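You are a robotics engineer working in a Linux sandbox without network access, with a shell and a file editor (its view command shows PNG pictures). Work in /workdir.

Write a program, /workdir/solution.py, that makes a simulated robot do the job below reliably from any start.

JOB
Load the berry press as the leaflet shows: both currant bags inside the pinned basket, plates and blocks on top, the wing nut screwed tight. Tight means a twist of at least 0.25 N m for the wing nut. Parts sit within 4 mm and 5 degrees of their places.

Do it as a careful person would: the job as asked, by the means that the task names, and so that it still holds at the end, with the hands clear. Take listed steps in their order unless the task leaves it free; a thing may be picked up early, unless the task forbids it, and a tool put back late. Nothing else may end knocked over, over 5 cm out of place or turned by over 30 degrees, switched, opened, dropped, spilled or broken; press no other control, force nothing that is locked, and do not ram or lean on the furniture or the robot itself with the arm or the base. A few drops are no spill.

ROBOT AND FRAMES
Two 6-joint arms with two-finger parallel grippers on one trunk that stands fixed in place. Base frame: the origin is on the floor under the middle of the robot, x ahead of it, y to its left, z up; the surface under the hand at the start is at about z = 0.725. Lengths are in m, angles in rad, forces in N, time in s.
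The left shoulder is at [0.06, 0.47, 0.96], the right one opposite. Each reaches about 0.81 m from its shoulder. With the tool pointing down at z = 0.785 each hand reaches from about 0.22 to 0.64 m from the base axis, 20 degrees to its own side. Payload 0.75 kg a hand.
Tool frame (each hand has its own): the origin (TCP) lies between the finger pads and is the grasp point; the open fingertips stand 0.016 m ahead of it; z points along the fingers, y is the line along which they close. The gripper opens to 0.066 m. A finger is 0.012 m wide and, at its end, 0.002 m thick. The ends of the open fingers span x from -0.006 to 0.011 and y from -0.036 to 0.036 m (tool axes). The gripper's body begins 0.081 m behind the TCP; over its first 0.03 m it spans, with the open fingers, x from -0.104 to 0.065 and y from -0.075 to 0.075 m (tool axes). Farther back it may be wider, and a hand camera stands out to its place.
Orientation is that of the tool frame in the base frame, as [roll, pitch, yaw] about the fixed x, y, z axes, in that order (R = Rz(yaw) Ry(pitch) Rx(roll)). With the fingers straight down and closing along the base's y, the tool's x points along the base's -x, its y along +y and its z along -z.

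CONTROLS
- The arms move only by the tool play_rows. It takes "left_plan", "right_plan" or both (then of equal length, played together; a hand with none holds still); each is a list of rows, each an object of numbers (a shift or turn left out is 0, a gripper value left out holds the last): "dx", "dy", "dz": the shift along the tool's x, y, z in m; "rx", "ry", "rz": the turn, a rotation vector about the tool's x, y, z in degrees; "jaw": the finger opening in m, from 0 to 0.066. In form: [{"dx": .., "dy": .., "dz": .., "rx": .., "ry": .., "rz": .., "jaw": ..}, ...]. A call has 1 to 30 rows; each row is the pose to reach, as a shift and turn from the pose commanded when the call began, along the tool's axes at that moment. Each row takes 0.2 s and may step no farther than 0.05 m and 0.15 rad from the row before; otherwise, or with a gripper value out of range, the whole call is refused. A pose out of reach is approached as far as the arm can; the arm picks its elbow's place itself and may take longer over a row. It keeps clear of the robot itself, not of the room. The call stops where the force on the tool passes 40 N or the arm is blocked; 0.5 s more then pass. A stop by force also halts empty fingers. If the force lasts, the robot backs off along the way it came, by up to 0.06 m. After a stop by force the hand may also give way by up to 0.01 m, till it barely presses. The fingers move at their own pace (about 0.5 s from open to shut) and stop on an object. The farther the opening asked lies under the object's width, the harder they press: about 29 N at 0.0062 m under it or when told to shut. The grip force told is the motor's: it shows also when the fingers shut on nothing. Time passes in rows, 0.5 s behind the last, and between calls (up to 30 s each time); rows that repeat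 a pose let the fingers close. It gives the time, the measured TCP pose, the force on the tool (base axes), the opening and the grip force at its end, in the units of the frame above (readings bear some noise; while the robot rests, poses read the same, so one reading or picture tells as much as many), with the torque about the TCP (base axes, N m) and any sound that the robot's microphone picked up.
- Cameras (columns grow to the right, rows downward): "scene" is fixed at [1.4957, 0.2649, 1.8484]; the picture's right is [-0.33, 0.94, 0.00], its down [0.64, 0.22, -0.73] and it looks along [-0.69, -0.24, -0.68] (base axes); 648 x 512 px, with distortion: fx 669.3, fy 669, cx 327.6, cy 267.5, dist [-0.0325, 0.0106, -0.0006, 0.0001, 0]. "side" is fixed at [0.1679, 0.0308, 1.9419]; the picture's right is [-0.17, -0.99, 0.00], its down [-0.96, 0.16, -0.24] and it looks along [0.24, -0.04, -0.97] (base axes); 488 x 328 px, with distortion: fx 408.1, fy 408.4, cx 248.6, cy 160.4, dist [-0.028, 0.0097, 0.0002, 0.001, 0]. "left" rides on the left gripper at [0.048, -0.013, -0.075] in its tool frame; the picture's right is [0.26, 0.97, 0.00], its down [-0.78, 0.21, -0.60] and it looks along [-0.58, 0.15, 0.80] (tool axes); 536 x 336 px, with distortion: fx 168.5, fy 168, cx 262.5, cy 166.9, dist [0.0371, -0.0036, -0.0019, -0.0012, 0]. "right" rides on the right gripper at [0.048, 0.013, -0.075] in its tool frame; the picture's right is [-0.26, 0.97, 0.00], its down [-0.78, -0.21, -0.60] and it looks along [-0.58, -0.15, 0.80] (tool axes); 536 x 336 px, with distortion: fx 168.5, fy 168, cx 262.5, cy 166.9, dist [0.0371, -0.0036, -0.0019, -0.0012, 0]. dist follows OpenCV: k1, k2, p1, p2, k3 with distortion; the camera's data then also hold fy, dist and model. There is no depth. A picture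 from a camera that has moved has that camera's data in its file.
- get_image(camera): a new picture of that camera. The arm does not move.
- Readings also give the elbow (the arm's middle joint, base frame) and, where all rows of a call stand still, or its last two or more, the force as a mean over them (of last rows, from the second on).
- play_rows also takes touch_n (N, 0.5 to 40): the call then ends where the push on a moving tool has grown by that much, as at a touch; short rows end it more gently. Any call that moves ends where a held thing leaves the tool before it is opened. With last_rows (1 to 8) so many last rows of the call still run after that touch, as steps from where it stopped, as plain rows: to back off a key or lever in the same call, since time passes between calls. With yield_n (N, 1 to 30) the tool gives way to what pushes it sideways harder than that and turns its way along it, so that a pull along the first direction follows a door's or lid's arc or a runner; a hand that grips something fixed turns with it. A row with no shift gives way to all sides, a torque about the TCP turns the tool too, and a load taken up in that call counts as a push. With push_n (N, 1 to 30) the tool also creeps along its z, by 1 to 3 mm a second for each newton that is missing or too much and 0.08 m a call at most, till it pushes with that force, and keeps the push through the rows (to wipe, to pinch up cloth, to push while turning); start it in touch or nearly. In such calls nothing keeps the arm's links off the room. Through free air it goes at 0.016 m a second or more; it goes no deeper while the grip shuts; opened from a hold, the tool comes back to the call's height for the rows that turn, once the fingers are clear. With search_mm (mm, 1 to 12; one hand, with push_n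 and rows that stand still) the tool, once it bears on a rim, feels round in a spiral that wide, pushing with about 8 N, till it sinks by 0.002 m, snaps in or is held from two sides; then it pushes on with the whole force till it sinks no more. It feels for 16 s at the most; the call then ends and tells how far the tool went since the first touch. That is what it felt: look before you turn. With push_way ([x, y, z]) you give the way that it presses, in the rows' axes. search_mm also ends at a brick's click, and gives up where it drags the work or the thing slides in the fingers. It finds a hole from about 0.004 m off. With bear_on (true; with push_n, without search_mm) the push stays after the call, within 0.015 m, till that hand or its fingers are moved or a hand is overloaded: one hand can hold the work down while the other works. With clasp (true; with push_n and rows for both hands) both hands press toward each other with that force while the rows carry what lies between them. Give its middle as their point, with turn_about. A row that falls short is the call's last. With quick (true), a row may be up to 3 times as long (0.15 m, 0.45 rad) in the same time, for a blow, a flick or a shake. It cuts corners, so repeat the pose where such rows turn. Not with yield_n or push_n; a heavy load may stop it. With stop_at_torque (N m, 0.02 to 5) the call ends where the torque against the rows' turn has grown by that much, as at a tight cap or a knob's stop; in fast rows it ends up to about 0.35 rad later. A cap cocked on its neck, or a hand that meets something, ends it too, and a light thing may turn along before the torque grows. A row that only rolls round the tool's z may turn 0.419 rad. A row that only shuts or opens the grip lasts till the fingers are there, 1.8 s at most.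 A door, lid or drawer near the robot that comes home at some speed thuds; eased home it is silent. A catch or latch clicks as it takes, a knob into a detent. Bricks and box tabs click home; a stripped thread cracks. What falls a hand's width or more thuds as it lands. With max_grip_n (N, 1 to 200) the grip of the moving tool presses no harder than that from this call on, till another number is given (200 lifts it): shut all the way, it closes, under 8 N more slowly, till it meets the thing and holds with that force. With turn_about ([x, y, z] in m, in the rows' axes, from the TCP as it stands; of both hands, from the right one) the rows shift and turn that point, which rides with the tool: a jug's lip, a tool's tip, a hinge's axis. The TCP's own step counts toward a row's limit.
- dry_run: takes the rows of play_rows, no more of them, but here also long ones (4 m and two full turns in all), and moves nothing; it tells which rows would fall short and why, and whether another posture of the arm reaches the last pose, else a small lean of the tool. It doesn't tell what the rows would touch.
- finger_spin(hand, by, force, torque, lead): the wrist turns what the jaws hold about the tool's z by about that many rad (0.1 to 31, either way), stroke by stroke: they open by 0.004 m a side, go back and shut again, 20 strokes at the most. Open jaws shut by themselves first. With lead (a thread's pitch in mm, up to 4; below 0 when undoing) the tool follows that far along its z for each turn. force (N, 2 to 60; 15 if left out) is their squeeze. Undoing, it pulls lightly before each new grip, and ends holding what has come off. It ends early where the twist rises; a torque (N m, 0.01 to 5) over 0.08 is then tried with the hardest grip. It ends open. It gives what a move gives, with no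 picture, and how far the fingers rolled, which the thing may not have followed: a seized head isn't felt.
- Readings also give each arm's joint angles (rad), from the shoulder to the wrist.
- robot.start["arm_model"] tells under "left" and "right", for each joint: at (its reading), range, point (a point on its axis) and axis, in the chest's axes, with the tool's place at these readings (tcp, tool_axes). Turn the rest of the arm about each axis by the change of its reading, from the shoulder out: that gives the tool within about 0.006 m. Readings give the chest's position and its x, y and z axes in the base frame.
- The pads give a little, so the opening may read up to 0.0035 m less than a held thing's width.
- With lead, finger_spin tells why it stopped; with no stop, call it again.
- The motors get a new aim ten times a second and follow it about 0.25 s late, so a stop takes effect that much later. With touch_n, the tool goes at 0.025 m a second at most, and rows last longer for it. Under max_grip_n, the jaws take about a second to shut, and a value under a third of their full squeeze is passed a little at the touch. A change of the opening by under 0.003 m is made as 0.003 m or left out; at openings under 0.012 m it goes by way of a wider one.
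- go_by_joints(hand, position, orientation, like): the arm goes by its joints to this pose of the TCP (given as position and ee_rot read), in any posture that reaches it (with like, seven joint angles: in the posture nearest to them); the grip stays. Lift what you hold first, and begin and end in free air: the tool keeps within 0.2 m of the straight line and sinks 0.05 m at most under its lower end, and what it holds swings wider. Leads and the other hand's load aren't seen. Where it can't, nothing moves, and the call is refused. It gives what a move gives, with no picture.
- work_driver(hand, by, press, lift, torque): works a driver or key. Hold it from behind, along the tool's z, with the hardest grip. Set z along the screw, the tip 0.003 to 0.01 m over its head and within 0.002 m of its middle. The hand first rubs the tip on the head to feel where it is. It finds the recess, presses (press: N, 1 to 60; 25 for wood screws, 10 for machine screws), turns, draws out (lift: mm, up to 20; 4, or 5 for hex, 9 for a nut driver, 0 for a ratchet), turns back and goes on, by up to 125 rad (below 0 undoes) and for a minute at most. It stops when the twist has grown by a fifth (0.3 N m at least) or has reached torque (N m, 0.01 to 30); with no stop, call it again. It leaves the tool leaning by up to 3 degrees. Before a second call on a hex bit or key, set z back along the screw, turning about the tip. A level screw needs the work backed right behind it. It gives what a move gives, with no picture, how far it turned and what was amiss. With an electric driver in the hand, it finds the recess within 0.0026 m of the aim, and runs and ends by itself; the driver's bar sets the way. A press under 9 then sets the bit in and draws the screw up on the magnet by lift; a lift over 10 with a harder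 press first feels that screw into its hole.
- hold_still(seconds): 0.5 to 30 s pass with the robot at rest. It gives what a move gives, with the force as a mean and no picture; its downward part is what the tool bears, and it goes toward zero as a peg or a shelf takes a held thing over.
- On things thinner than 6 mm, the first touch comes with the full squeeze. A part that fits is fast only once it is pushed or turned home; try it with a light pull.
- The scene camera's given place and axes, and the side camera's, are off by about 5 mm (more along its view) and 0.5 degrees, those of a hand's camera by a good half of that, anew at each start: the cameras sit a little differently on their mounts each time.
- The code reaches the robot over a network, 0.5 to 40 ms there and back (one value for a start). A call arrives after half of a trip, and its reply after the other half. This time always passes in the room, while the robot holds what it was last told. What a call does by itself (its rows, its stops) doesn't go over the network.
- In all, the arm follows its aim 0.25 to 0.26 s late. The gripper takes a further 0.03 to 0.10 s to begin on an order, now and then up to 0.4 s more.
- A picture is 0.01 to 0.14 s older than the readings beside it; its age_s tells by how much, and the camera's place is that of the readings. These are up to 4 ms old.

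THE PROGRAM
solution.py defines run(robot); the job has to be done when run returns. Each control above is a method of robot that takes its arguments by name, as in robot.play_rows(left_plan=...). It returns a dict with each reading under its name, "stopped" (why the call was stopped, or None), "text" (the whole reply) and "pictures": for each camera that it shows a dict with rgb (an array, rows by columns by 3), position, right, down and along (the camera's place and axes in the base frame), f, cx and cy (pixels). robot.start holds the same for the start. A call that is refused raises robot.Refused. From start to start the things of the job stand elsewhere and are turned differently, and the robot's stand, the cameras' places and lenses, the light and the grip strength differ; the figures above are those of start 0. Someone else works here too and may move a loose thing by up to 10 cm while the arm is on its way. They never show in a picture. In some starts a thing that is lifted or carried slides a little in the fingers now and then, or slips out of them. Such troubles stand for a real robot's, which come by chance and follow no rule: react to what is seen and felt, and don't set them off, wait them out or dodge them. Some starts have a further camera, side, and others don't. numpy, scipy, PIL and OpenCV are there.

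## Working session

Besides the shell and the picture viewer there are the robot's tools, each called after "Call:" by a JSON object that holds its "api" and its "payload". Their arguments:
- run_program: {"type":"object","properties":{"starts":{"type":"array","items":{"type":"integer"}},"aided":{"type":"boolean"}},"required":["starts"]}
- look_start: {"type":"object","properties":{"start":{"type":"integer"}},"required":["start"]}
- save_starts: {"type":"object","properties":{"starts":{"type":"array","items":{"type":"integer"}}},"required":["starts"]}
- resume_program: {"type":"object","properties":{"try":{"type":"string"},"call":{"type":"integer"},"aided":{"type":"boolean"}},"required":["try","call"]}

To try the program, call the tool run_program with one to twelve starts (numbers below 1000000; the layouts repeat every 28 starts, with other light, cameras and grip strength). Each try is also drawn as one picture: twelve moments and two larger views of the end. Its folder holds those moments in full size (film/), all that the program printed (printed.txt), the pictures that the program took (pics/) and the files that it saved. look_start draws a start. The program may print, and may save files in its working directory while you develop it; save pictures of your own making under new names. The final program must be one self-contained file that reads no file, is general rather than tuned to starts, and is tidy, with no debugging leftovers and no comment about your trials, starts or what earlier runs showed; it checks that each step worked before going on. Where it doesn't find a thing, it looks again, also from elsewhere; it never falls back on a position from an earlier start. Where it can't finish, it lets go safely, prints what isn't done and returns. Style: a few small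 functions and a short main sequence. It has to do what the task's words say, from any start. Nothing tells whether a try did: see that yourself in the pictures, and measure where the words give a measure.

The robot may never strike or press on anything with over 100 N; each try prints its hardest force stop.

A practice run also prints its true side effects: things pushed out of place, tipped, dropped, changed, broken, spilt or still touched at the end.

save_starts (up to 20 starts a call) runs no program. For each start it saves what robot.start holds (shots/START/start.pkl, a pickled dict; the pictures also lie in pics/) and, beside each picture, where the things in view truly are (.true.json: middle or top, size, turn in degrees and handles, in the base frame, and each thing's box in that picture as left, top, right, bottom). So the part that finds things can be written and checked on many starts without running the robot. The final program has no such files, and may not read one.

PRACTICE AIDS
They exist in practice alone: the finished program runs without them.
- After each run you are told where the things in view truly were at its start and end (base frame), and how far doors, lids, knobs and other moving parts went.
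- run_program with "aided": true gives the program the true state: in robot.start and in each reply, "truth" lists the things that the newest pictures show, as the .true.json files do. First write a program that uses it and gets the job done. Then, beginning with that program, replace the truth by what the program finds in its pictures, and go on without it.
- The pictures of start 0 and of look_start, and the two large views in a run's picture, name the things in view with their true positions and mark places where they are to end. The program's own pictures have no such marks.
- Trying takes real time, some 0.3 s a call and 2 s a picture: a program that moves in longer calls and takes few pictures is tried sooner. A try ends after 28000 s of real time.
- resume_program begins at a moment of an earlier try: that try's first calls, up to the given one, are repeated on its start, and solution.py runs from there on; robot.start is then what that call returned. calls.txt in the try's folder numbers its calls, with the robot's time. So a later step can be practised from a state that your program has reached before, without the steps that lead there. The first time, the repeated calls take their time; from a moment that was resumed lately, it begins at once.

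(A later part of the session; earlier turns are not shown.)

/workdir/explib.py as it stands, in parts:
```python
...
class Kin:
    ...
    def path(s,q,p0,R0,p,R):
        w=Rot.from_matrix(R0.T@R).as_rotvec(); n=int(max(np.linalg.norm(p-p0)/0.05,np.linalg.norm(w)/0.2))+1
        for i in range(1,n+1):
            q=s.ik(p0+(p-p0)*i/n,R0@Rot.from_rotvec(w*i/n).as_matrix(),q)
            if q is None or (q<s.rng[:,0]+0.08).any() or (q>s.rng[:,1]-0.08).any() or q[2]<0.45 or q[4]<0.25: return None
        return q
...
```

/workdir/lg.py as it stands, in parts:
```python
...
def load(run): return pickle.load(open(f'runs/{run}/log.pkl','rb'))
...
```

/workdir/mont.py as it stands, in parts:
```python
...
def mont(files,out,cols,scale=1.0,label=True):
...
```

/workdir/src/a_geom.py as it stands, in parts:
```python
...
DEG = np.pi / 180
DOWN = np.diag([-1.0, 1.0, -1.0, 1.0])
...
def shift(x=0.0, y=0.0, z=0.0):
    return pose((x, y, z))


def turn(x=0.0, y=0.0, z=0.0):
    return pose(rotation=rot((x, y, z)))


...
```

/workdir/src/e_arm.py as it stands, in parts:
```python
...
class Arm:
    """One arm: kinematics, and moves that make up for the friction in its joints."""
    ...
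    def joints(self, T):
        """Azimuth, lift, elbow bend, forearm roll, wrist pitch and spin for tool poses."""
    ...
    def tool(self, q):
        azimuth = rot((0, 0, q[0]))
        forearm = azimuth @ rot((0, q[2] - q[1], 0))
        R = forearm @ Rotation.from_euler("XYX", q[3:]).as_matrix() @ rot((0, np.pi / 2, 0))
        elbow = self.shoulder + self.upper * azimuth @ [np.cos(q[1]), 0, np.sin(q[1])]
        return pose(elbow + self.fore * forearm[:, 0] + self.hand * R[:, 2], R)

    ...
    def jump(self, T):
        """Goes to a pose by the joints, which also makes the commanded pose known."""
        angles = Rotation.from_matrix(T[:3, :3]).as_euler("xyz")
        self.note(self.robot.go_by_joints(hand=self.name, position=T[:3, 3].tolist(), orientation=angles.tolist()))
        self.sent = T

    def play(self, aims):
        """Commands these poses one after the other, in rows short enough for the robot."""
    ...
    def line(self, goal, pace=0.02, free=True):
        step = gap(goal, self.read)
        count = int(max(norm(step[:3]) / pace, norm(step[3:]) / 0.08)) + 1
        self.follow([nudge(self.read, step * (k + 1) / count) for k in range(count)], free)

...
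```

Call:
{"api": "run_program", "payload": {"starts": [1,12], "aided": true}}

```text
start 1: the program ran to its end; ended at 229 s after 156 calls; force stops 0; side effects: none; picture: runs/010_start1/film.png
truly, at the start (base frame, m): berry press middle [0.434, -0.083, 0.812], turned -102.0 degrees; black-banded basket half middle [0.402, 0.119, 0.775], turned 165.0 degrees; green-banded basket half middle [0.503, 0.314, 0.775], turned -22.0 degrees; currant bag middle [0.277, -0.477, 0.761], turned 150.0 degrees; pressing plate middle [0.456, -0.339, 0.742], turned 92.0 degrees; pressing block middle [0.39, -0.502, 0.737], turned -21.0 degrees; locking pin middle [0.217, 0.237, 0.733], turned 141.0 degrees; currant bag middle [0.35, -0.26, 0.761], turned 159.0 degrees; pressing plate middle [0.57, -0.454, 0.742], turned -134.0 degrees; pressing block middle [0.242, -0.112, 0.737], turned 122.0 degrees; locking pin middle [0.593, 0.104, 0.733], turned -169.0 degrees; wing nut middle [0.283, 0.39, 0.745], turned 126.0 degrees; pin holder middle [0.34, 0.285, 0.742], turned 0.0 degrees; leaflet middle [0.731, -0.114, 0.858], turned -90.0 degrees
truly, at the end (base frame, m): berry press middle [0.434, -0.083, 0.812], turned -102.0 degrees; black-banded basket half middle [0.402, 0.119, 0.775], turned 165.0 degrees; green-banded basket half middle [0.503, 0.314, 0.775], turned -22.0 degrees; currant bag middle [0.277, -0.477, 0.761], turned 150.0 degrees; pressing plate middle [0.456, -0.339, 0.742], turned 92.0 degrees; pressing block middle [0.39, -0.502, 0.737], turned -21.0 degrees; locking pin middle [0.217, 0.237, 0.733], turned 141.0 degrees; currant bag middle [0.35, -0.26, 0.761], turned 159.0 degrees; pressing plate middle [0.57,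 -0.454, 0.742], turned -134.0 degrees; pressing block middle [0.242, -0.112, 0.737], turned 122.0 degrees; locking pin middle [0.593, 0.104, 0.733], turned -169.0 degrees; wing nut middle [0.283, 0.39, 0.745], turned 126.0 degrees; pin holder middle [0.34, 0.285, 0.742], turned 0.0 degrees
.38  2.16  0.02  0.48 -0.42 -0.42]
r ins    [ 1.45 -0.15  1.2   0.19 -0.09  0.19] [-0.18  0.25  0.15  0.22 -0.28 -0.03]
r up     [-0.45  0.15  0.9   0.2   0.2   0.17] [-0.08  2.1  -0.95 -0.11  0.22  0.21]
r far    [ 1.29  0.09  0.7   0.18  0.01 -0.19] [-0.06  0.36 -0.7   0.08 -0.3  -0.1 ]
r down   [ 1.19 -1.51 -0.3  -0.12 -0.33 -0.21] [ 0.02  0.23 -0.08  0.34  0.06 -0.12]
r fix    [ 0.59 -0.41 -1.5   0.02  0.18 -0.22] [ 0.02  0.39 -0.76  0.22  0.32 -0.17]
r small  [ 2.34 -1.22  0.4  -0.29 -0.02  0.04] [ 0.12  2.39 -0.12  0.23 -0.19  0.15]
r fix    [ 1.04  0.08 -0.7  -0.24 -0.18  0.07] [ 0.07  2.29  0.17  0.56  0.05 -0.2 ]
r small  [-1.36  0.39 -2.6   0.15  0.38 -0.13] [-0.08  0.46 -0.55 -0.17  0.08  0.22]
r fix    [-0.16 -0.71 -1.7  -0.28  0.04  0.09] [-0.07  2.39 -0.65  0.04  0.08  0.25]
r ins    [-0.76 -0.61  1.6  -0.27  0.14  0.14] [-0.09  0.35  0.4   0.51 -0.53 -0.35]
r up     [ 0.24 -0.71 -3.6  -0.21  0.14 -0.09] [-0.04  2.48 -0.99  0.11  0.37  0.28]
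r far    [-0.48  1.26  1.7   0.09 -0.08 -0.04] [-0.18  0.25 -0.85  0.06  0.27  0.07]
r down   [ 0.02  0.76 -2.8   0.25  0.06 -0.07] [-0.16  0.39  0.05  0.22 -0.02 -0.22]
r fix    [ 0.72 -0.74 -0.7   0.07  0.1  -0.05] [-0.03  2.63 -0.75 -0.05  0.23  0.18]
r small  [ 0.38 -1.25 -0.4   0.02  0.26 -0.03] [ 0.27  2.63  0.21 -0.16 -0.3   0.21]
r fix    [ 0.18  0.25  0.2   0.06 -0.13 -0.  ] [ 0.26  2.57  0.15 -0.18 -0.16  0.23]
r small  [-1.18  0.08  1.   -0.04 -0.01 -0.02] [ 0.18  0.14 -0.97 -0.13  0.21  0.11]
r fix    [ 0.62  0.88  1.    0.13 -0.46 -0.  ] [-0.12 -0.04 -1.07  0.26  0.25 -0.24]
r ins    [-1.88  0.08 -3.8  -0.25  0.81 -0.01] [-0.09  0.36  0.07  0.17 -0.1  -0.38]
r up     [ 1.42  0.78  2.2   0.06 -0.35 -0.04] [-0.08  2.64 -0.54 -0.04  0.12 -0.  ]
r far    [-1.58 -0.9   5.7   0.62 -0.22 -0.12] [ 0.27  1.75  0.05 -0.5  -0.38 -0.2 ]
r down   [-0.98  0.5   2.4   0.16 -0.65  0.38] [ 0.04 -0.19 -0.35 -0.04  0.06 -0.18]
r fix    [-1.98 -0.3  -3.5  -0.15  0.4  -0.02] [-0.14 -0.05 -0.96  0.11  0.26 -0.36]
r small  [-2.32 -1.66 -3.8  -0.45  0.59  0.29] [-0.08  0.04 -1.01 -0.33  0.16  0.37]
r fix    [ 0.88 -0.46  0.1  -0.1  -0.08 -0.09] [ 0.11  1.83 -0.91 -0.14  0.02  0.27]
r small  [ 0.75 -1.34  0.4   0.28 -0.09 -0.35] [ 0.3  -0.12 -1.07 -0.22  0.4   0.12]
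r fix    [ 0.15  0.86  0.5  -0.11  0.16 -0.16] [ 0.18  0.22 -0.68 -0.23 -0.05 -0.36]
r ins    [ 1.55  0.96  3.8   0.11 -0.26  0.06] [-0.06  0.1   0.21 -0.31 -0.32  0.38]
r up     [ 0.25  0.56 -2.2   0.05 -0.04 -0.34] [-0.19  1.98 -0.86  0.4   0.29 -0.89]

start 12: the program ran to its end; ended at 234 s after 156 calls; force stops 0; side effects: none; picture: runs/010_start12/film.png
truly, at the start (base frame, m): berry press middle [0.488, -0.038, 0.812], turned -89.0 degrees; black-banded basket half middle [0.549, 0.217, 0.775], turned -92.0 degrees; green-banded basket half middle [0.438, 0.182, 0.775], turned -95.0 degrees; currant bag middle [0.584, -0.272, 0.761], turned -80.0 degrees; pressing plate middle [0.626, -0.45, 0.742], turned -94.0 degrees; pressing block middle [0.388, -0.41, 0.737], turned -46.0 degrees; locking pin middle [0.309, 0.315, 0.733], turned -84.0 degrees; currant bag middle [0.477, -0.225, 0.761], turned -31.0 degrees; pressing plate middle [0.479, -0.371, 0.742], turned 89.0 degrees; pressing block middle [0.361, -0.21, 0.737], turned -170.0 degrees; locking pin middle [0.324, 0.151, 0.733], turned -11.0 degrees; wing nut middle [0.69, 0.302, 0.745], turned -148.0 degrees; pin holder middle [0.44, 0.335, 0.742], turned 0.0 degrees
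truly, at the end (base frame, m): berry press middle [0.488, -0.038, 0.812], turned -89.0 degrees; black-banded basket half middle [0.549, 0.217, 0.775], turned -92.0 degrees; green-banded basket half middle [0.438, 0.182, 0.775], turned -95.0 degrees; currant bag middle [0.584, -0.272, 0.761], turned -80.0 degrees; pressing plate middle [0.626, -0.45, 0.742], turned -94.0 degrees; pressing block middle [0.388, -0.41, 0.737], turned -46.0 degrees; locking pin middle [0.309, 0.315, 0.733], turned -84.0 degrees; currant bag middle [0.477, -0.225, 0.761], turned -31.0 degrees; pressing plate middle [0.479, -0.371, 0.742], turned 89.0 degrees; pressing block middle [0.361, -0.21, 0.737], turned -170.0 degrees; locking pin middle [0.324, 0.151, 0.733], turned -11.0 degrees; wing nut middle [0.69, 0.302, 0.745], turned -148.0 degrees; pin holder middle [0.44, 0.335, 0.742], turned 0.0 degrees
 ] [ 0.17  0.31 -1.35  0.28  0.62  0.25]
r ins    [-0.45  1.15  2.5   0.28 -0.    0.21] [-0.06  0.17  0.02  0.07 -0.15  0.26]
r up     [-0.15  0.95  2.5   0.24  0.1   0.25] [ 0.02  2.13 -0.9  -0.19  0.17  0.42]
r far    [-0.81 -0.21 -1.6  -0.31  0.35 -0.31] [-0.08  0.25 -0.98  0.3  -0.26 -0.3 ]
r down   [ 0.09  1.19  0.1   0.18 -0.09  0.04] [-0.16  0.31  0.07  0.15 -0.1  -0.21]
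r fix    [-0.21 -1.21 -0.8  -0.26  0.2  -0.22] [-0.04  2.12 -0.02  0.03  0.05  0.09]
r small  [ 1.84 -0.02  1.9   0.16 -0.1   0.13] [ 0.43  2.25 -0.45 -0.08 -0.43  0.31]
r fix    [-0.36  0.48 -0.2  -0.12 -0.03  0.27] [ 0.34  2.2   0.11  0.02 -0.24  0.42]
r small  [-0.26 -1.11 -3.3  -0.25  0.41 -0.19] [ 0.04  0.54 -0.65  0.04  0.04  0.3 ]
r fix    [-0.36 -1.11 -2.9  -0.37  0.37  0.13] [ 0.41  2.48 -0.66  0.14 -0.22 -0.14]
r ins    [-1.26 -0.51  1.7   0.11 -0.14  0.13] [ 0.33  0.13 -0.25  0.08 -0.17  0.04]
r up     [-1.76 -0.51 -2.8  -0.25  0.41  0.04] [ 0.29  2.23 -1.07  0.13  0.01  0.27]
r far    [ 0.82  2.16 -0.4  -0.01 -0.2   0.1 ] [-0.19  0.35 -0.79  0.21  0.17  0.17]
r down   [ 2.82  0.06  2.4   0.16 -0.57 -0.22] [-0.11  0.36  0.22  0.13 -0.01 -0.07]
r fix    [ 0.42  0.76 -1.   -0.03 -0.03 -0.02] [ 0.25  0.51  0.29  0.17  0.3  -0.15]
r small  [-1.52  0.75 -2.7   0.04  0.54  0.04] [ 0.2   2.45  0.1  -0.03 -0.1   0.18]
r fix    [ 0.08  0.05 -0.5  -0.08  0.08  0.05] [-0.13  2.56 -0.7   0.02 -0.18  0.17]
r small  [ 0.82  0.08  0.6   0.11 -0.28  0.15] [ 0.22  0.46 -0.66  0.01  0.34  0.4 ]
r fix    [-0.58 -0.02 -1.2  -0.07  0.26 -0.19] [0.21 0.56 0.03 0.   0.28 0.18]
r ins    [ 0.02  0.58  2.6  -0.1  -0.02  0.04] [ 0.12  0.51  0.47  0.26 -0.58 -0.26]
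r up     [-0.28  0.58 -1.7  -0.02  0.27 -0.02] [-0.15  2.76 -0.67 -0.07  0.25  0.12]
r far    [-1.98 -0.4   4.6   0.78 -0.59 -0.09] [ 0.15  1.74 -0.05 -0.15 -0.16 -0.54]
r down   [ 0.52 -1.3   3.    0.37 -0.47 -0.29] [ 0.   -0.02 -0.26  0.03  0.07 -0.18]
r fix    [-0.88 -0.8  -1.6  -0.11  0.29 -0.02] [ 0.21  0.02 -0.85 -0.04  0.19 -0.41]
r small  [-1.42 -0.66 -2.4  -0.01  0.36  0.3 ] [ 0.33  0.02 -1.06 -0.46  0.43  0.44]
r fix    [-0.12  0.24 -1.    0.17  0.29 -0.02] [ 0.32  0.14 -1.03 -0.44  0.48  0.74]
r small  [-0.75  0.16  0.4   0.38  0.11 -0.73] [ 0.13  0.03 -1.08 -0.02  0.39 -0.11]
r fix    [ 0.05  0.56  0.8  -0.05 -0.06  0.13] [-0.08  0.13 -0.94  0.02 -0.05 -0.33]
r ins    [ 0.55  0.86  1.   -0.08  0.05  0.01] [-0.06  0.25  0.12 -0.04 -0.28 -0.03]
r up     [-1.35 -1.04 -0.5  -0.26  0.12  0.34] [ 0.    1.55 -1.22 -0.09  0.3   0.09]
```

```bash
cd /workdir; head -32 runs/010_start1/printed.txt | cut -c1-220; python3 - <<'E'
import pickle,numpy as np
np.set_printoptions(suppress=True,precision=3,linewidth=180)
L=pickle.load(open('runs/010_start1/ctl.pkl','rb'))
for l in L[18:34]: print(l[1].ljust(5),np.degrees(l[3]),np.degrees(l[4]))
E
```

```text
left fk [-0. -0. -0.  0.  0.  0.] [-0.98  0.74  0.75  0.    1.57 -0.98] [0.979, 0.637, 0.0, 0.948, 0.0, 1.573, 0.976]
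clock: 2.0
left_position: [0.3312, 0.4485, 0.9937]
left_ee_rot: [3.141, -0.028, 3.138]
left_wrist_force: [8.1, -1.1, 1.7]
left_ft_torque: [-0.03, 0.21
lag [ 0.23  1.6   0.25  0.09 -0.25  0.01]
right fk [-0. -0.  0.  0.  0. -0.] [ 0.46  1.39  1.48 -0.    1.49  0.46] [0.459, -0.016, 0.0, 1.674, 0.0, 1.496, 0.463]
clock: 3.1
left_position: [0.3311, 0.4493, 0.9932]
left_ee_rot: [3.141, -0.028, 3.14]
left_wrist_force: [7.8, -1.1, 1.8]
left_ft_torque: [-0.02, 0.2, 
lag [-0.34  1.5   0.22  0.27 -0.12 -0.49]
l far    [ -1.29   1.86 -12.8    1.07   1.09  -0.14] [-0.13 -0.13 -1.45 -0.57  0.37  0.14]
l wait   [ -0.69   0.86 -13.2    0.84   1.1   -0.46] [-0.16  0.24 -0.97 -0.33  0.18 -0.15]
l down   [-1.59  0.26 -4.1   0.4   0.57  0.06] [-0.05  1.07  0.23 -0.64 -0.38  0.35]
l fix    [ 3.21 -2.34  3.6  -0.52 -0.63 -0.11] [ 0.12  1.45 -0.22 -0.53 -0.49  0.26]
l small  [ 0.48  2.94 -3.7   0.59  0.18  0.03] [-0.22  1.18 -0.09 -0.11  0.3   0.2 ]
l fix    [-1.52  0.24 -2.4   0.41  0.6   0.21] [-0.13  1.33 -0.34 -0.64 -0.62  0.18]
l small  [ 1.63 -0.14 -6.9   0.17  0.35 -0.08] [-0.23  2.06  0.17 -0.02 -0.28 -0.09]
l fix    [-0.87  1.16 -9.6   0.49  0.96 -0.22] [-0.23  2.89 -0.13  0.04  0.17 -0.14]
l ins    [ 0.43 -0.44  2.4  -0.25  0.33  0.18] [-0.23  2.99  0.39 -0.33 -0.75  0.24]
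l up     [-1.57  0.16 -0.9   0.12  0.36 -0.2 ] [-0.1   3.   -0.49 -0.01 -0.09  0.15]
l far    [-0.24 -1.14 -5.4   0.22  0.33 -0.38] [ 0.02  0.25 -0.84  0.02  0.22 -0.13]
l wait   [-0.04 -1.24 -5.3   0.22  0.33 -0.38] [ 0.02  0.34 -0.65  0.02  0.12 -0.13]
l down   [ 0.86 -0.14 -1.2   0.17 -0.28  0.06] [ 0.19  3.09  0.32 -0.29 -0.44 -0.  ]
l fix    [-0.24  0.36  2.    0.01  0.06  0.09] [ 0.09  3.03 -0.55 -0.32 -0.17  0.31]
l small  [ 0.92 -0.47  0.4  -0.25 -0.28 -0.04] [ 0.06  0.17 -0.64 -0.25  0.21  0.23]
l fix    [-0.18 -0.27 -2.2   0.17  0.6  -0.06] [-0.01  0.8   0.1  -0.1  -0.49 -0.08]
l small  [-0.49  0.37 -0.2  -0.27  0.27  0.21] [-0.11  2.93  0.09  0.08 -0.4   0.07]
l fix    [ 0.31 -0.63 -1.9  -0.04 -0.38 -0.02] [-0.01  0.62 -0.6  -0.1   0.37  0.3 ]
ins   [-33.352  40.106  41.289  -0.88   82.748  12.902] [-33.501  39.677  41.283  -0.61   82.894  12.616]
up    [-33.352  38.891  28.573  -0.88   94.165  12.618] [-33.468  38.402  29.066  -0.681  94.144  12.758]
far   [-43.486  77.487  86.179  10.383  69.957 -52.073] [-43.305  75.484  86.214  10.374  70.132 -52.08 ]
down  [-43.654  73.074  91.496  11.09   62.723 -53.633] [-43.602  73.118  91.566  11.176  62.952 -53.787]
fix   [-43.413  72.541  91.039  10.882  62.67  -53.41 ] [-43.609  72.597  91.578  11.114  62.773 -53.803]
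small [-44.812  72.329  91.021  13.549  63.577 -57.09 ] [-44.491  72.272  91.602  13.233  63.446 -56.92 ]
fix   [-45.082  74.387  91.021  13.95   63.686 -57.414] [-44.823  72.276  91.579  13.644  63.517 -57.149]
small [-43.741  71.629  89.688  12.014  65.157 -57.765] [-44.013  71.456  90.392  12.233  65.105 -57.971]
fix   [-43.529  73.575  89.477  12.014  64.885 -57.27 ] [-43.562  71.397  89.881  12.057  65.127 -57.486]
ins   [-44.06   70.786  91.862  12.84   62.238 -57.943] [-43.752  70.678  91.815  12.466  62.172 -57.86 ]
up    [-44.093  75.511  84.414  11.609  72.181 -55.661] [-44.023  73.647  85.594  11.787  71.783 -55.911]
far   [ -44.51    70.919   80.966   17.213   85.658 -112.696] [ -44.312   70.95    81.642   16.939   85.479 -112.16 ]
down  [ -44.639   68.842   87.459   17.416   78.433 -115.275] [ -44.384   68.914   87.53    17.061   78.238 -114.975]
fix   [ -44.695   68.8     86.737   17.497   78.546 -114.49 ] [ -44.522   68.669   87.494   17.316   78.21  -114.347]
small [ -44.223   68.687   86.34    16.837   79.323 -115.309] [ -44.364   68.619   87.279   16.991   78.751 -115.173]
fix   [ -44.116   68.687   86.076   17.196   79.715 -115.151] [ -44.214   68.526   86.753   16.954   79.46  -115.172]
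```

```bash
cd /workdir; cat > src/t_ctl.py <<'E'
import pickle
def run(robot):
    log=[]
    A={h:Arm(robot,h) for h in('left','right')}
    for h,a in A.items(): a.jump(shift(.33,.45*a.side,1.0)@DOWN)
    for h,T in(('left',shift(.45,.12,.98)@DOWN),('left',shift(.4,.35,.95)@DOWN),('right',shift(.42,-.03,.98)@turn(x=.4)@DOWN)):
        a=A[h]; a.jump(T); q0=a.joints(T); L=[]
        step=np.array([.05,.15,.1,.06,.06,.06])*DEG
        for k in [*range(0,16),*range(16,-16,-1),*range(-16,17),*range(16,-16,-4),*range(-16,17,4)]:
            a.play([a.tool(q0+k*step)]); L.append(np.r_[k*step,a.joints(a.read)-q0,np.array(a.reply[h+'_joint angles'])[[0,1,3,4,5,6]]])
        log.append(np.array(L))
    pickle.dump(log,open('ctl.pkl','wb'))
E
cat src/a_geom.py src/e_arm.py src/t_ctl.py > solution.py
cat > dev/plot.py <<'E'
import numpy as np,cv2
def plot(series,w=320,h=260,title='',dots=True):
    im=np.full((h,w,3),255,'u1'); A=np.concatenate([np.c_[s[0],s[1]] for s in series]); lo,hi=A.min(0),A.max(0); hi=hi+1e-9
    f=lambda x,y:(int(10+(x-lo[0])/(hi[0]-lo[0])*(w-20)),int(h-10-(y-lo[1])/(hi[1]-lo[1])*(h-30)))
    cv2.line(im,f(lo[0],0),f(hi[0],0),(200,200,200)); cv2.line(im,f(0,lo[1]),f(0,hi[1]),(200,200,200))
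    for s,c in zip(series,[(200,0,0),(0,0,220),(0,150,0),(0,140,200),(150,0,150),(0,0,0)]):
        P=[f(x,y) for x,y in zip(s[0],s[1])]
        for a,b in zip(P,P[1:]): cv2.line(im,a,b,c,1,cv2.LINE_AA)
        if dots:
            for a in P: cv2.circle(im,a,2,c,-1)
    cv2.putText(im,f'{title} x[{lo[0]:.2f},{hi[0]:.2f}] y[{lo[1]:.2f},{hi[1]:.2f}]',(2,12),0,.4,(0,0,0)); im[-1]=0; im[:,-1]=0
    return im
E
```

```text
(no output)
```

Call:
{"api": "run_program", "payload": {"starts": [1], "aided": true}}

```text
start 1: the program ran to its end; ended at 219 s after 299 calls; force stops 0; side effects: none; picture: runs/011_start1/film.png
truly, at the start (base frame, m): berry press middle [0.434, -0.083, 0.812], turned -102.0 degrees; black-banded basket half middle [0.402, 0.119, 0.775], turned 165.0 degrees; green-banded basket half middle [0.503, 0.314, 0.775], turned -22.0 degrees; currant bag middle [0.277, -0.477, 0.761], turned 150.0 degrees; pressing plate middle [0.456, -0.339, 0.742], turned 92.0 degrees; pressing block middle [0.39, -0.502, 0.737], turned -21.0 degrees; locking pin middle [0.217, 0.237, 0.733], turned 141.0 degrees; currant bag middle [0.35, -0.26, 0.761], turned 159.0 degrees; pressing plate middle [0.57, -0.454, 0.742], turned -134.0 degrees; pressing block middle [0.242, -0.112, 0.737], turned 122.0 degrees; locking pin middle [0.593, 0.104, 0.733], turned -169.0 degrees; wing nut middle [0.283, 0.39, 0.745], turned 126.0 degrees; pin holder middle [0.34, 0.285, 0.742], turned 0.0 degrees; leaflet middle [0.731, -0.114, 0.858], turned -90.0 degrees
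truly, at the end (base frame, m): berry press middle [0.434, -0.083, 0.812], turned -102.0 degrees; black-banded basket half middle [0.402, 0.119, 0.775], turned 165.0 degrees; green-banded basket half middle [0.503, 0.314, 0.775], turned -22.0 degrees; currant bag middle [0.277, -0.477, 0.761], turned 150.0 degrees; pressing plate middle [0.456, -0.339, 0.742], turned 92.0 degrees; pressing block middle [0.39, -0.502, 0.737], turned -21.0 degrees; locking pin middle [0.217, 0.237, 0.733], turned 141.0 degrees; currant bag middle [0.35, -0.26, 0.761], turned 159.0 degrees; pressing plate middle [0.57, -0.454, 0.742], turned -134.0 degrees; pressing block middle [0.242, -0.112, 0.737], turned 122.0 degrees; locking pin middle [0.593, 0.104, 0.733], turned -169.0 degrees; wing nut middle [0.283, 0.39, 0.745], turned 126.0 degrees; pin holder middle [0.34, 0.285, 0.742], turned 0.0 degrees; leaflet middle [0.731, -0.114, 0.858], turned -90.0 degrees; blackcurrant bottle middle [0.79, 0.45, 0.855], turned -100.0 degrees
```

```bash
cd /workdir; python3 - <<'E'
import pickle,numpy as np,sys,glob
sys.path[:0]=['dev']; from plot import *; from mont import mont
L=pickle.load(open(sorted(glob.glob('runs/*/ctl.pkl'))[-1],'rb'))
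ims=[]
for l in L:
    l=np.degrees(l)
    for j in range(6): ims.append(plot([(l[:81,j],l[:81,6+j]),(l[81:,j],l[81:,6+j])],title=f'j{j}'))
mont(ims,'v/a.png',6)
E
```

```text
(no output)
```

View /workdir/v/a.png

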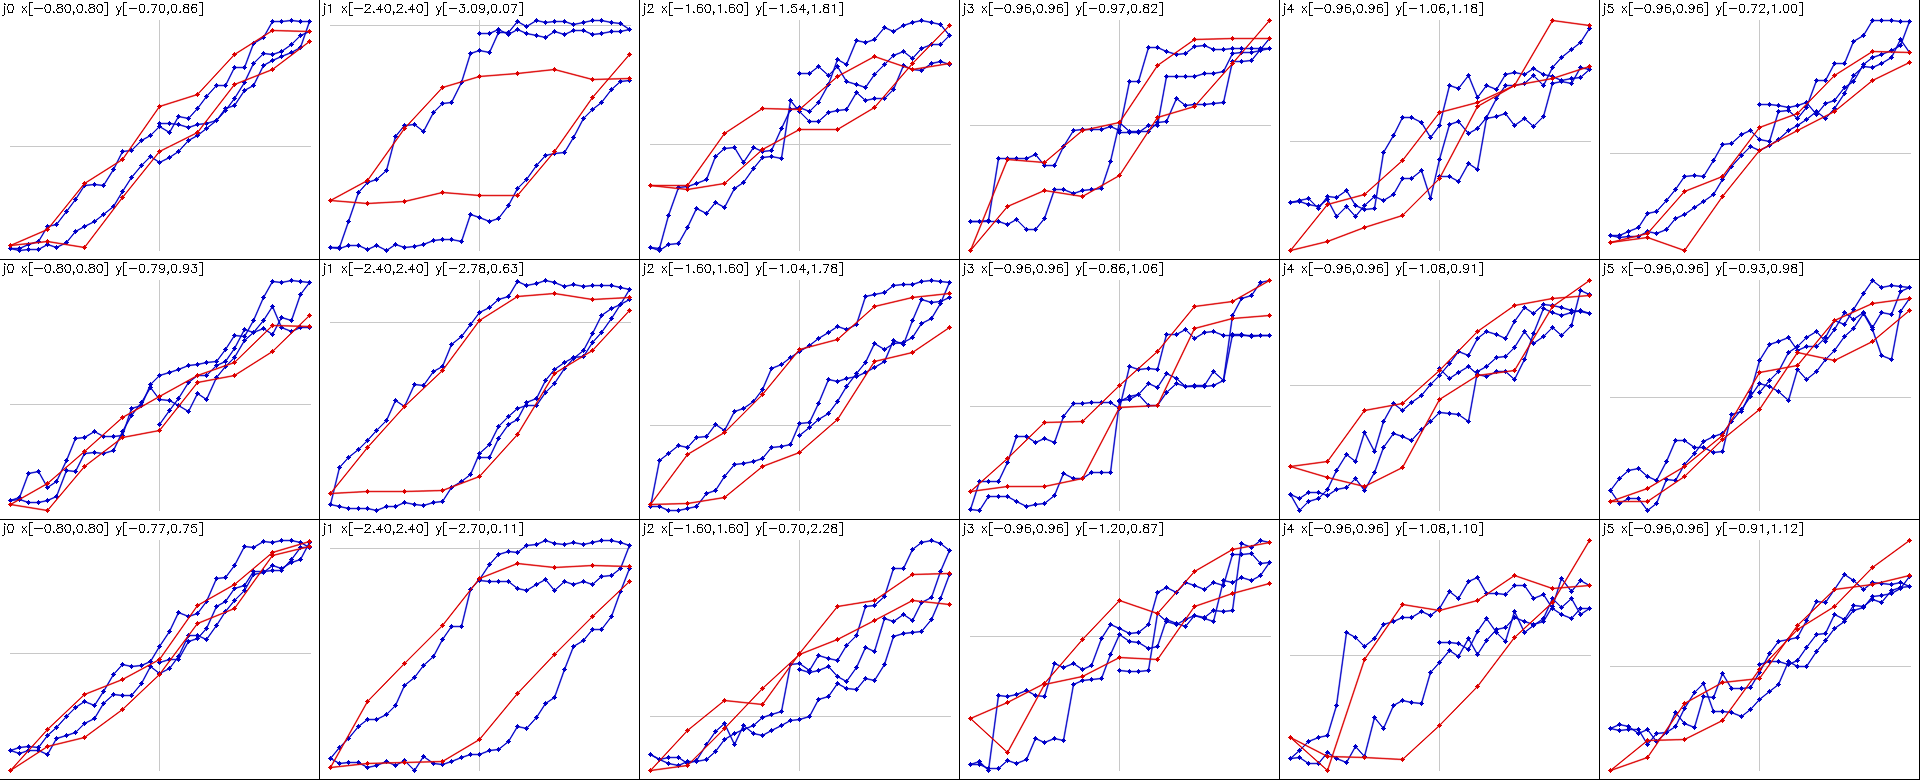

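```bash
cd /workdir; python3 - <<'E'
import pickle,numpy as np,sys,glob
sys.path[:0]=['dev']; from plot import *; from mont import mont
L=pickle.load(open(sorted(glob.glob('runs/*/ctl.pkl'))[-1],'rb'))
ims=[]
for l in L:
    l=np.degrees(l)
    for j in range(6):
        y=l[:,12+j]-l[:,12+j].mean(); y*=np.sign((y*l[:,j]).sum()); y+=l[:,6+j].mean()
        ims.append(plot([(l[:81,j],y[:81]),(l[:81,j],l[:81,6+j])],title=f'j{j}'))
        print(np.std(y-l[:,6+j]).round(3),end=' ')
mont(ims,'v/a.png',6)
E
```

```text
0.041 0.055 0.082 0.047 0.062 0.052 0.041 0.048 0.055 0.043 0.057 0.056 0.035 0.056 0.089 0.049 0.084 0.054 
```

View /workdir/v/a.png

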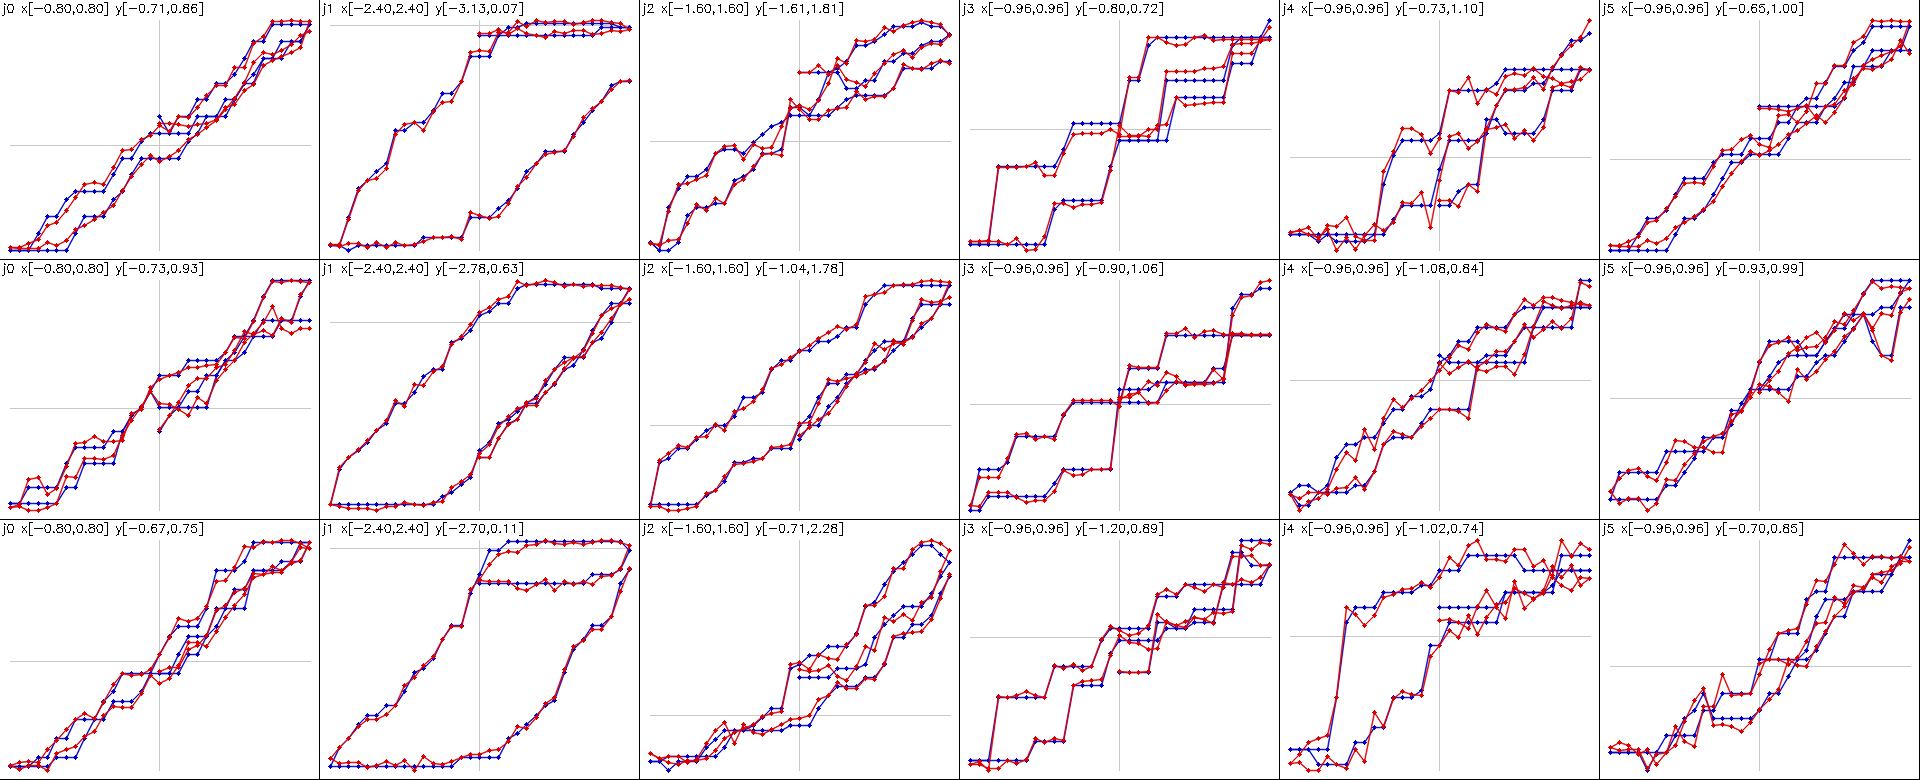

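```bash
cd /workdir; cat > src/t_ctl.py <<'E'
import pickle
def run(robot):
    log=[]
    A={h:Arm(robot,h) for h in('left','right')}
    for h,a in A.items(): a.jump(shift(.33,.45*a.side,1.0)@DOWN)
    h='left'; a=A[h]; T=shift(.42,.2,.96)@DOWN; a.jump(T); q0=a.joints(T)
    def rec(qs,n=1):
        L=[]
        for q in qs:
            a.play([a.tool(q0+q*DEG)]*n); L.append(np.r_[q*DEG,a.joints(a.read)-q0])
        log.append(np.array(L))
    E=np.eye(6)
    rec([E[0]*0]*20)
    rec([E[0]*.06*k for k in range(30)])
    rec([E[0]*(1.8-.06*k) for k in range(30)],4)
    rec([E[5]*.06*k for k in range(30)])
    rec([E[0]*.3*k for k in range(30)])
    rec([E[0]*(9+(k%2)*.6) for k in range(30)])
    pickle.dump(log,open('ctl.pkl','wb'))
E
cat src/a_geom.py src/e_arm.py src/t_ctl.py > solution.py
```

```text
(no output)
```

Call:
{"api": "run_program", "payload": {"starts": [1], "aided": true}}

```text
start 1: the program ran to its end; ended at 144 s after 173 calls; force stops 0; side effects: none; picture: runs/012_start1/film.png
truly, at the start (base frame, m): berry press middle [0.434, -0.083, 0.812], turned -102.0 degrees; black-banded basket half middle [0.402, 0.119, 0.775], turned 165.0 degrees; green-banded basket half middle [0.503, 0.314, 0.775], turned -22.0 degrees; currant bag middle [0.277, -0.477, 0.761], turned 150.0 degrees; pressing plate middle [0.456, -0.339, 0.742], turned 92.0 degrees; pressing block middle [0.39, -0.502, 0.737], turned -21.0 degrees; locking pin middle [0.217, 0.237, 0.733], turned 141.0 degrees; currant bag middle [0.35, -0.26, 0.761], turned 159.0 degrees; pressing plate middle [0.57, -0.454, 0.742], turned -134.0 degrees; pressing block middle [0.242, -0.112, 0.737], turned 122.0 degrees; locking pin middle [0.593, 0.104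, 0.733], turned -169.0 degrees; wing nut middle [0.283, 0.39, 0.745], turned 126.0 degrees; pin holder middle [0.34, 0.285, 0.742], turned 0.0 degrees; leaflet middle [0.731, -0.114, 0.858], turned -90.0 degrees
truly, at the end (base frame, m): berry press middle [0.434, -0.083, 0.812], turned -102.0 degrees; black-banded basket half middle [0.402, 0.119, 0.775], turned 165.0 degrees; green-banded basket half middle [0.503, 0.314, 0.775], turned -22.0 degrees; currant bag middle [0.277, -0.477, 0.761], turned 150.0 degrees; pressing plate middle [0.456, -0.339, 0.742], turned 92.0 degrees; pressing block middle [0.39, -0.502, 0.737], turned -21.0 degrees; locking pin middle [0.217, 0.237, 0.733], turned 141.0 degrees; currant bag middle [0.35, -0.26, 0.761], turned 159.0 degrees; pressing plate middle [0.57, -0.454, 0.742], turned -134.0 degrees; pressing block middle [0.242, -0.112, 0.737], turned 122.0 degrees; locking pin middle [0.593, 0.104, 0.733], turned -169.0 degrees; wing nut middle [0.283, 0.39, 0.745], turned 126.0 degrees; pin holder middle [0.34, 0.285, 0.742], turned 0.0 degrees; blackcurrant bottle middle [0.79, 0.45, 0.855], turned -100.0 degrees
```

```bash
cd /workdir; python3 - <<'E'
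import pickle,numpy as np,sys,glob
sys.path[:0]=['dev']; from plot import *; from mont import mont
L=pickle.load(open(sorted(glob.glob('runs/*/ctl.pkl'))[-1],'rb'))
ims=[]
for l in L:
    l=np.degrees(l); e=l[:,6:]-l[:,:6]; e[:,1:]-=e[0,1:]
    ims.append(plot([(np.arange(len(l)),e[:,j]) for j in range(6)],600,330))
mont(ims,'v/a.png',3)
E
```

```text
(no output)
```

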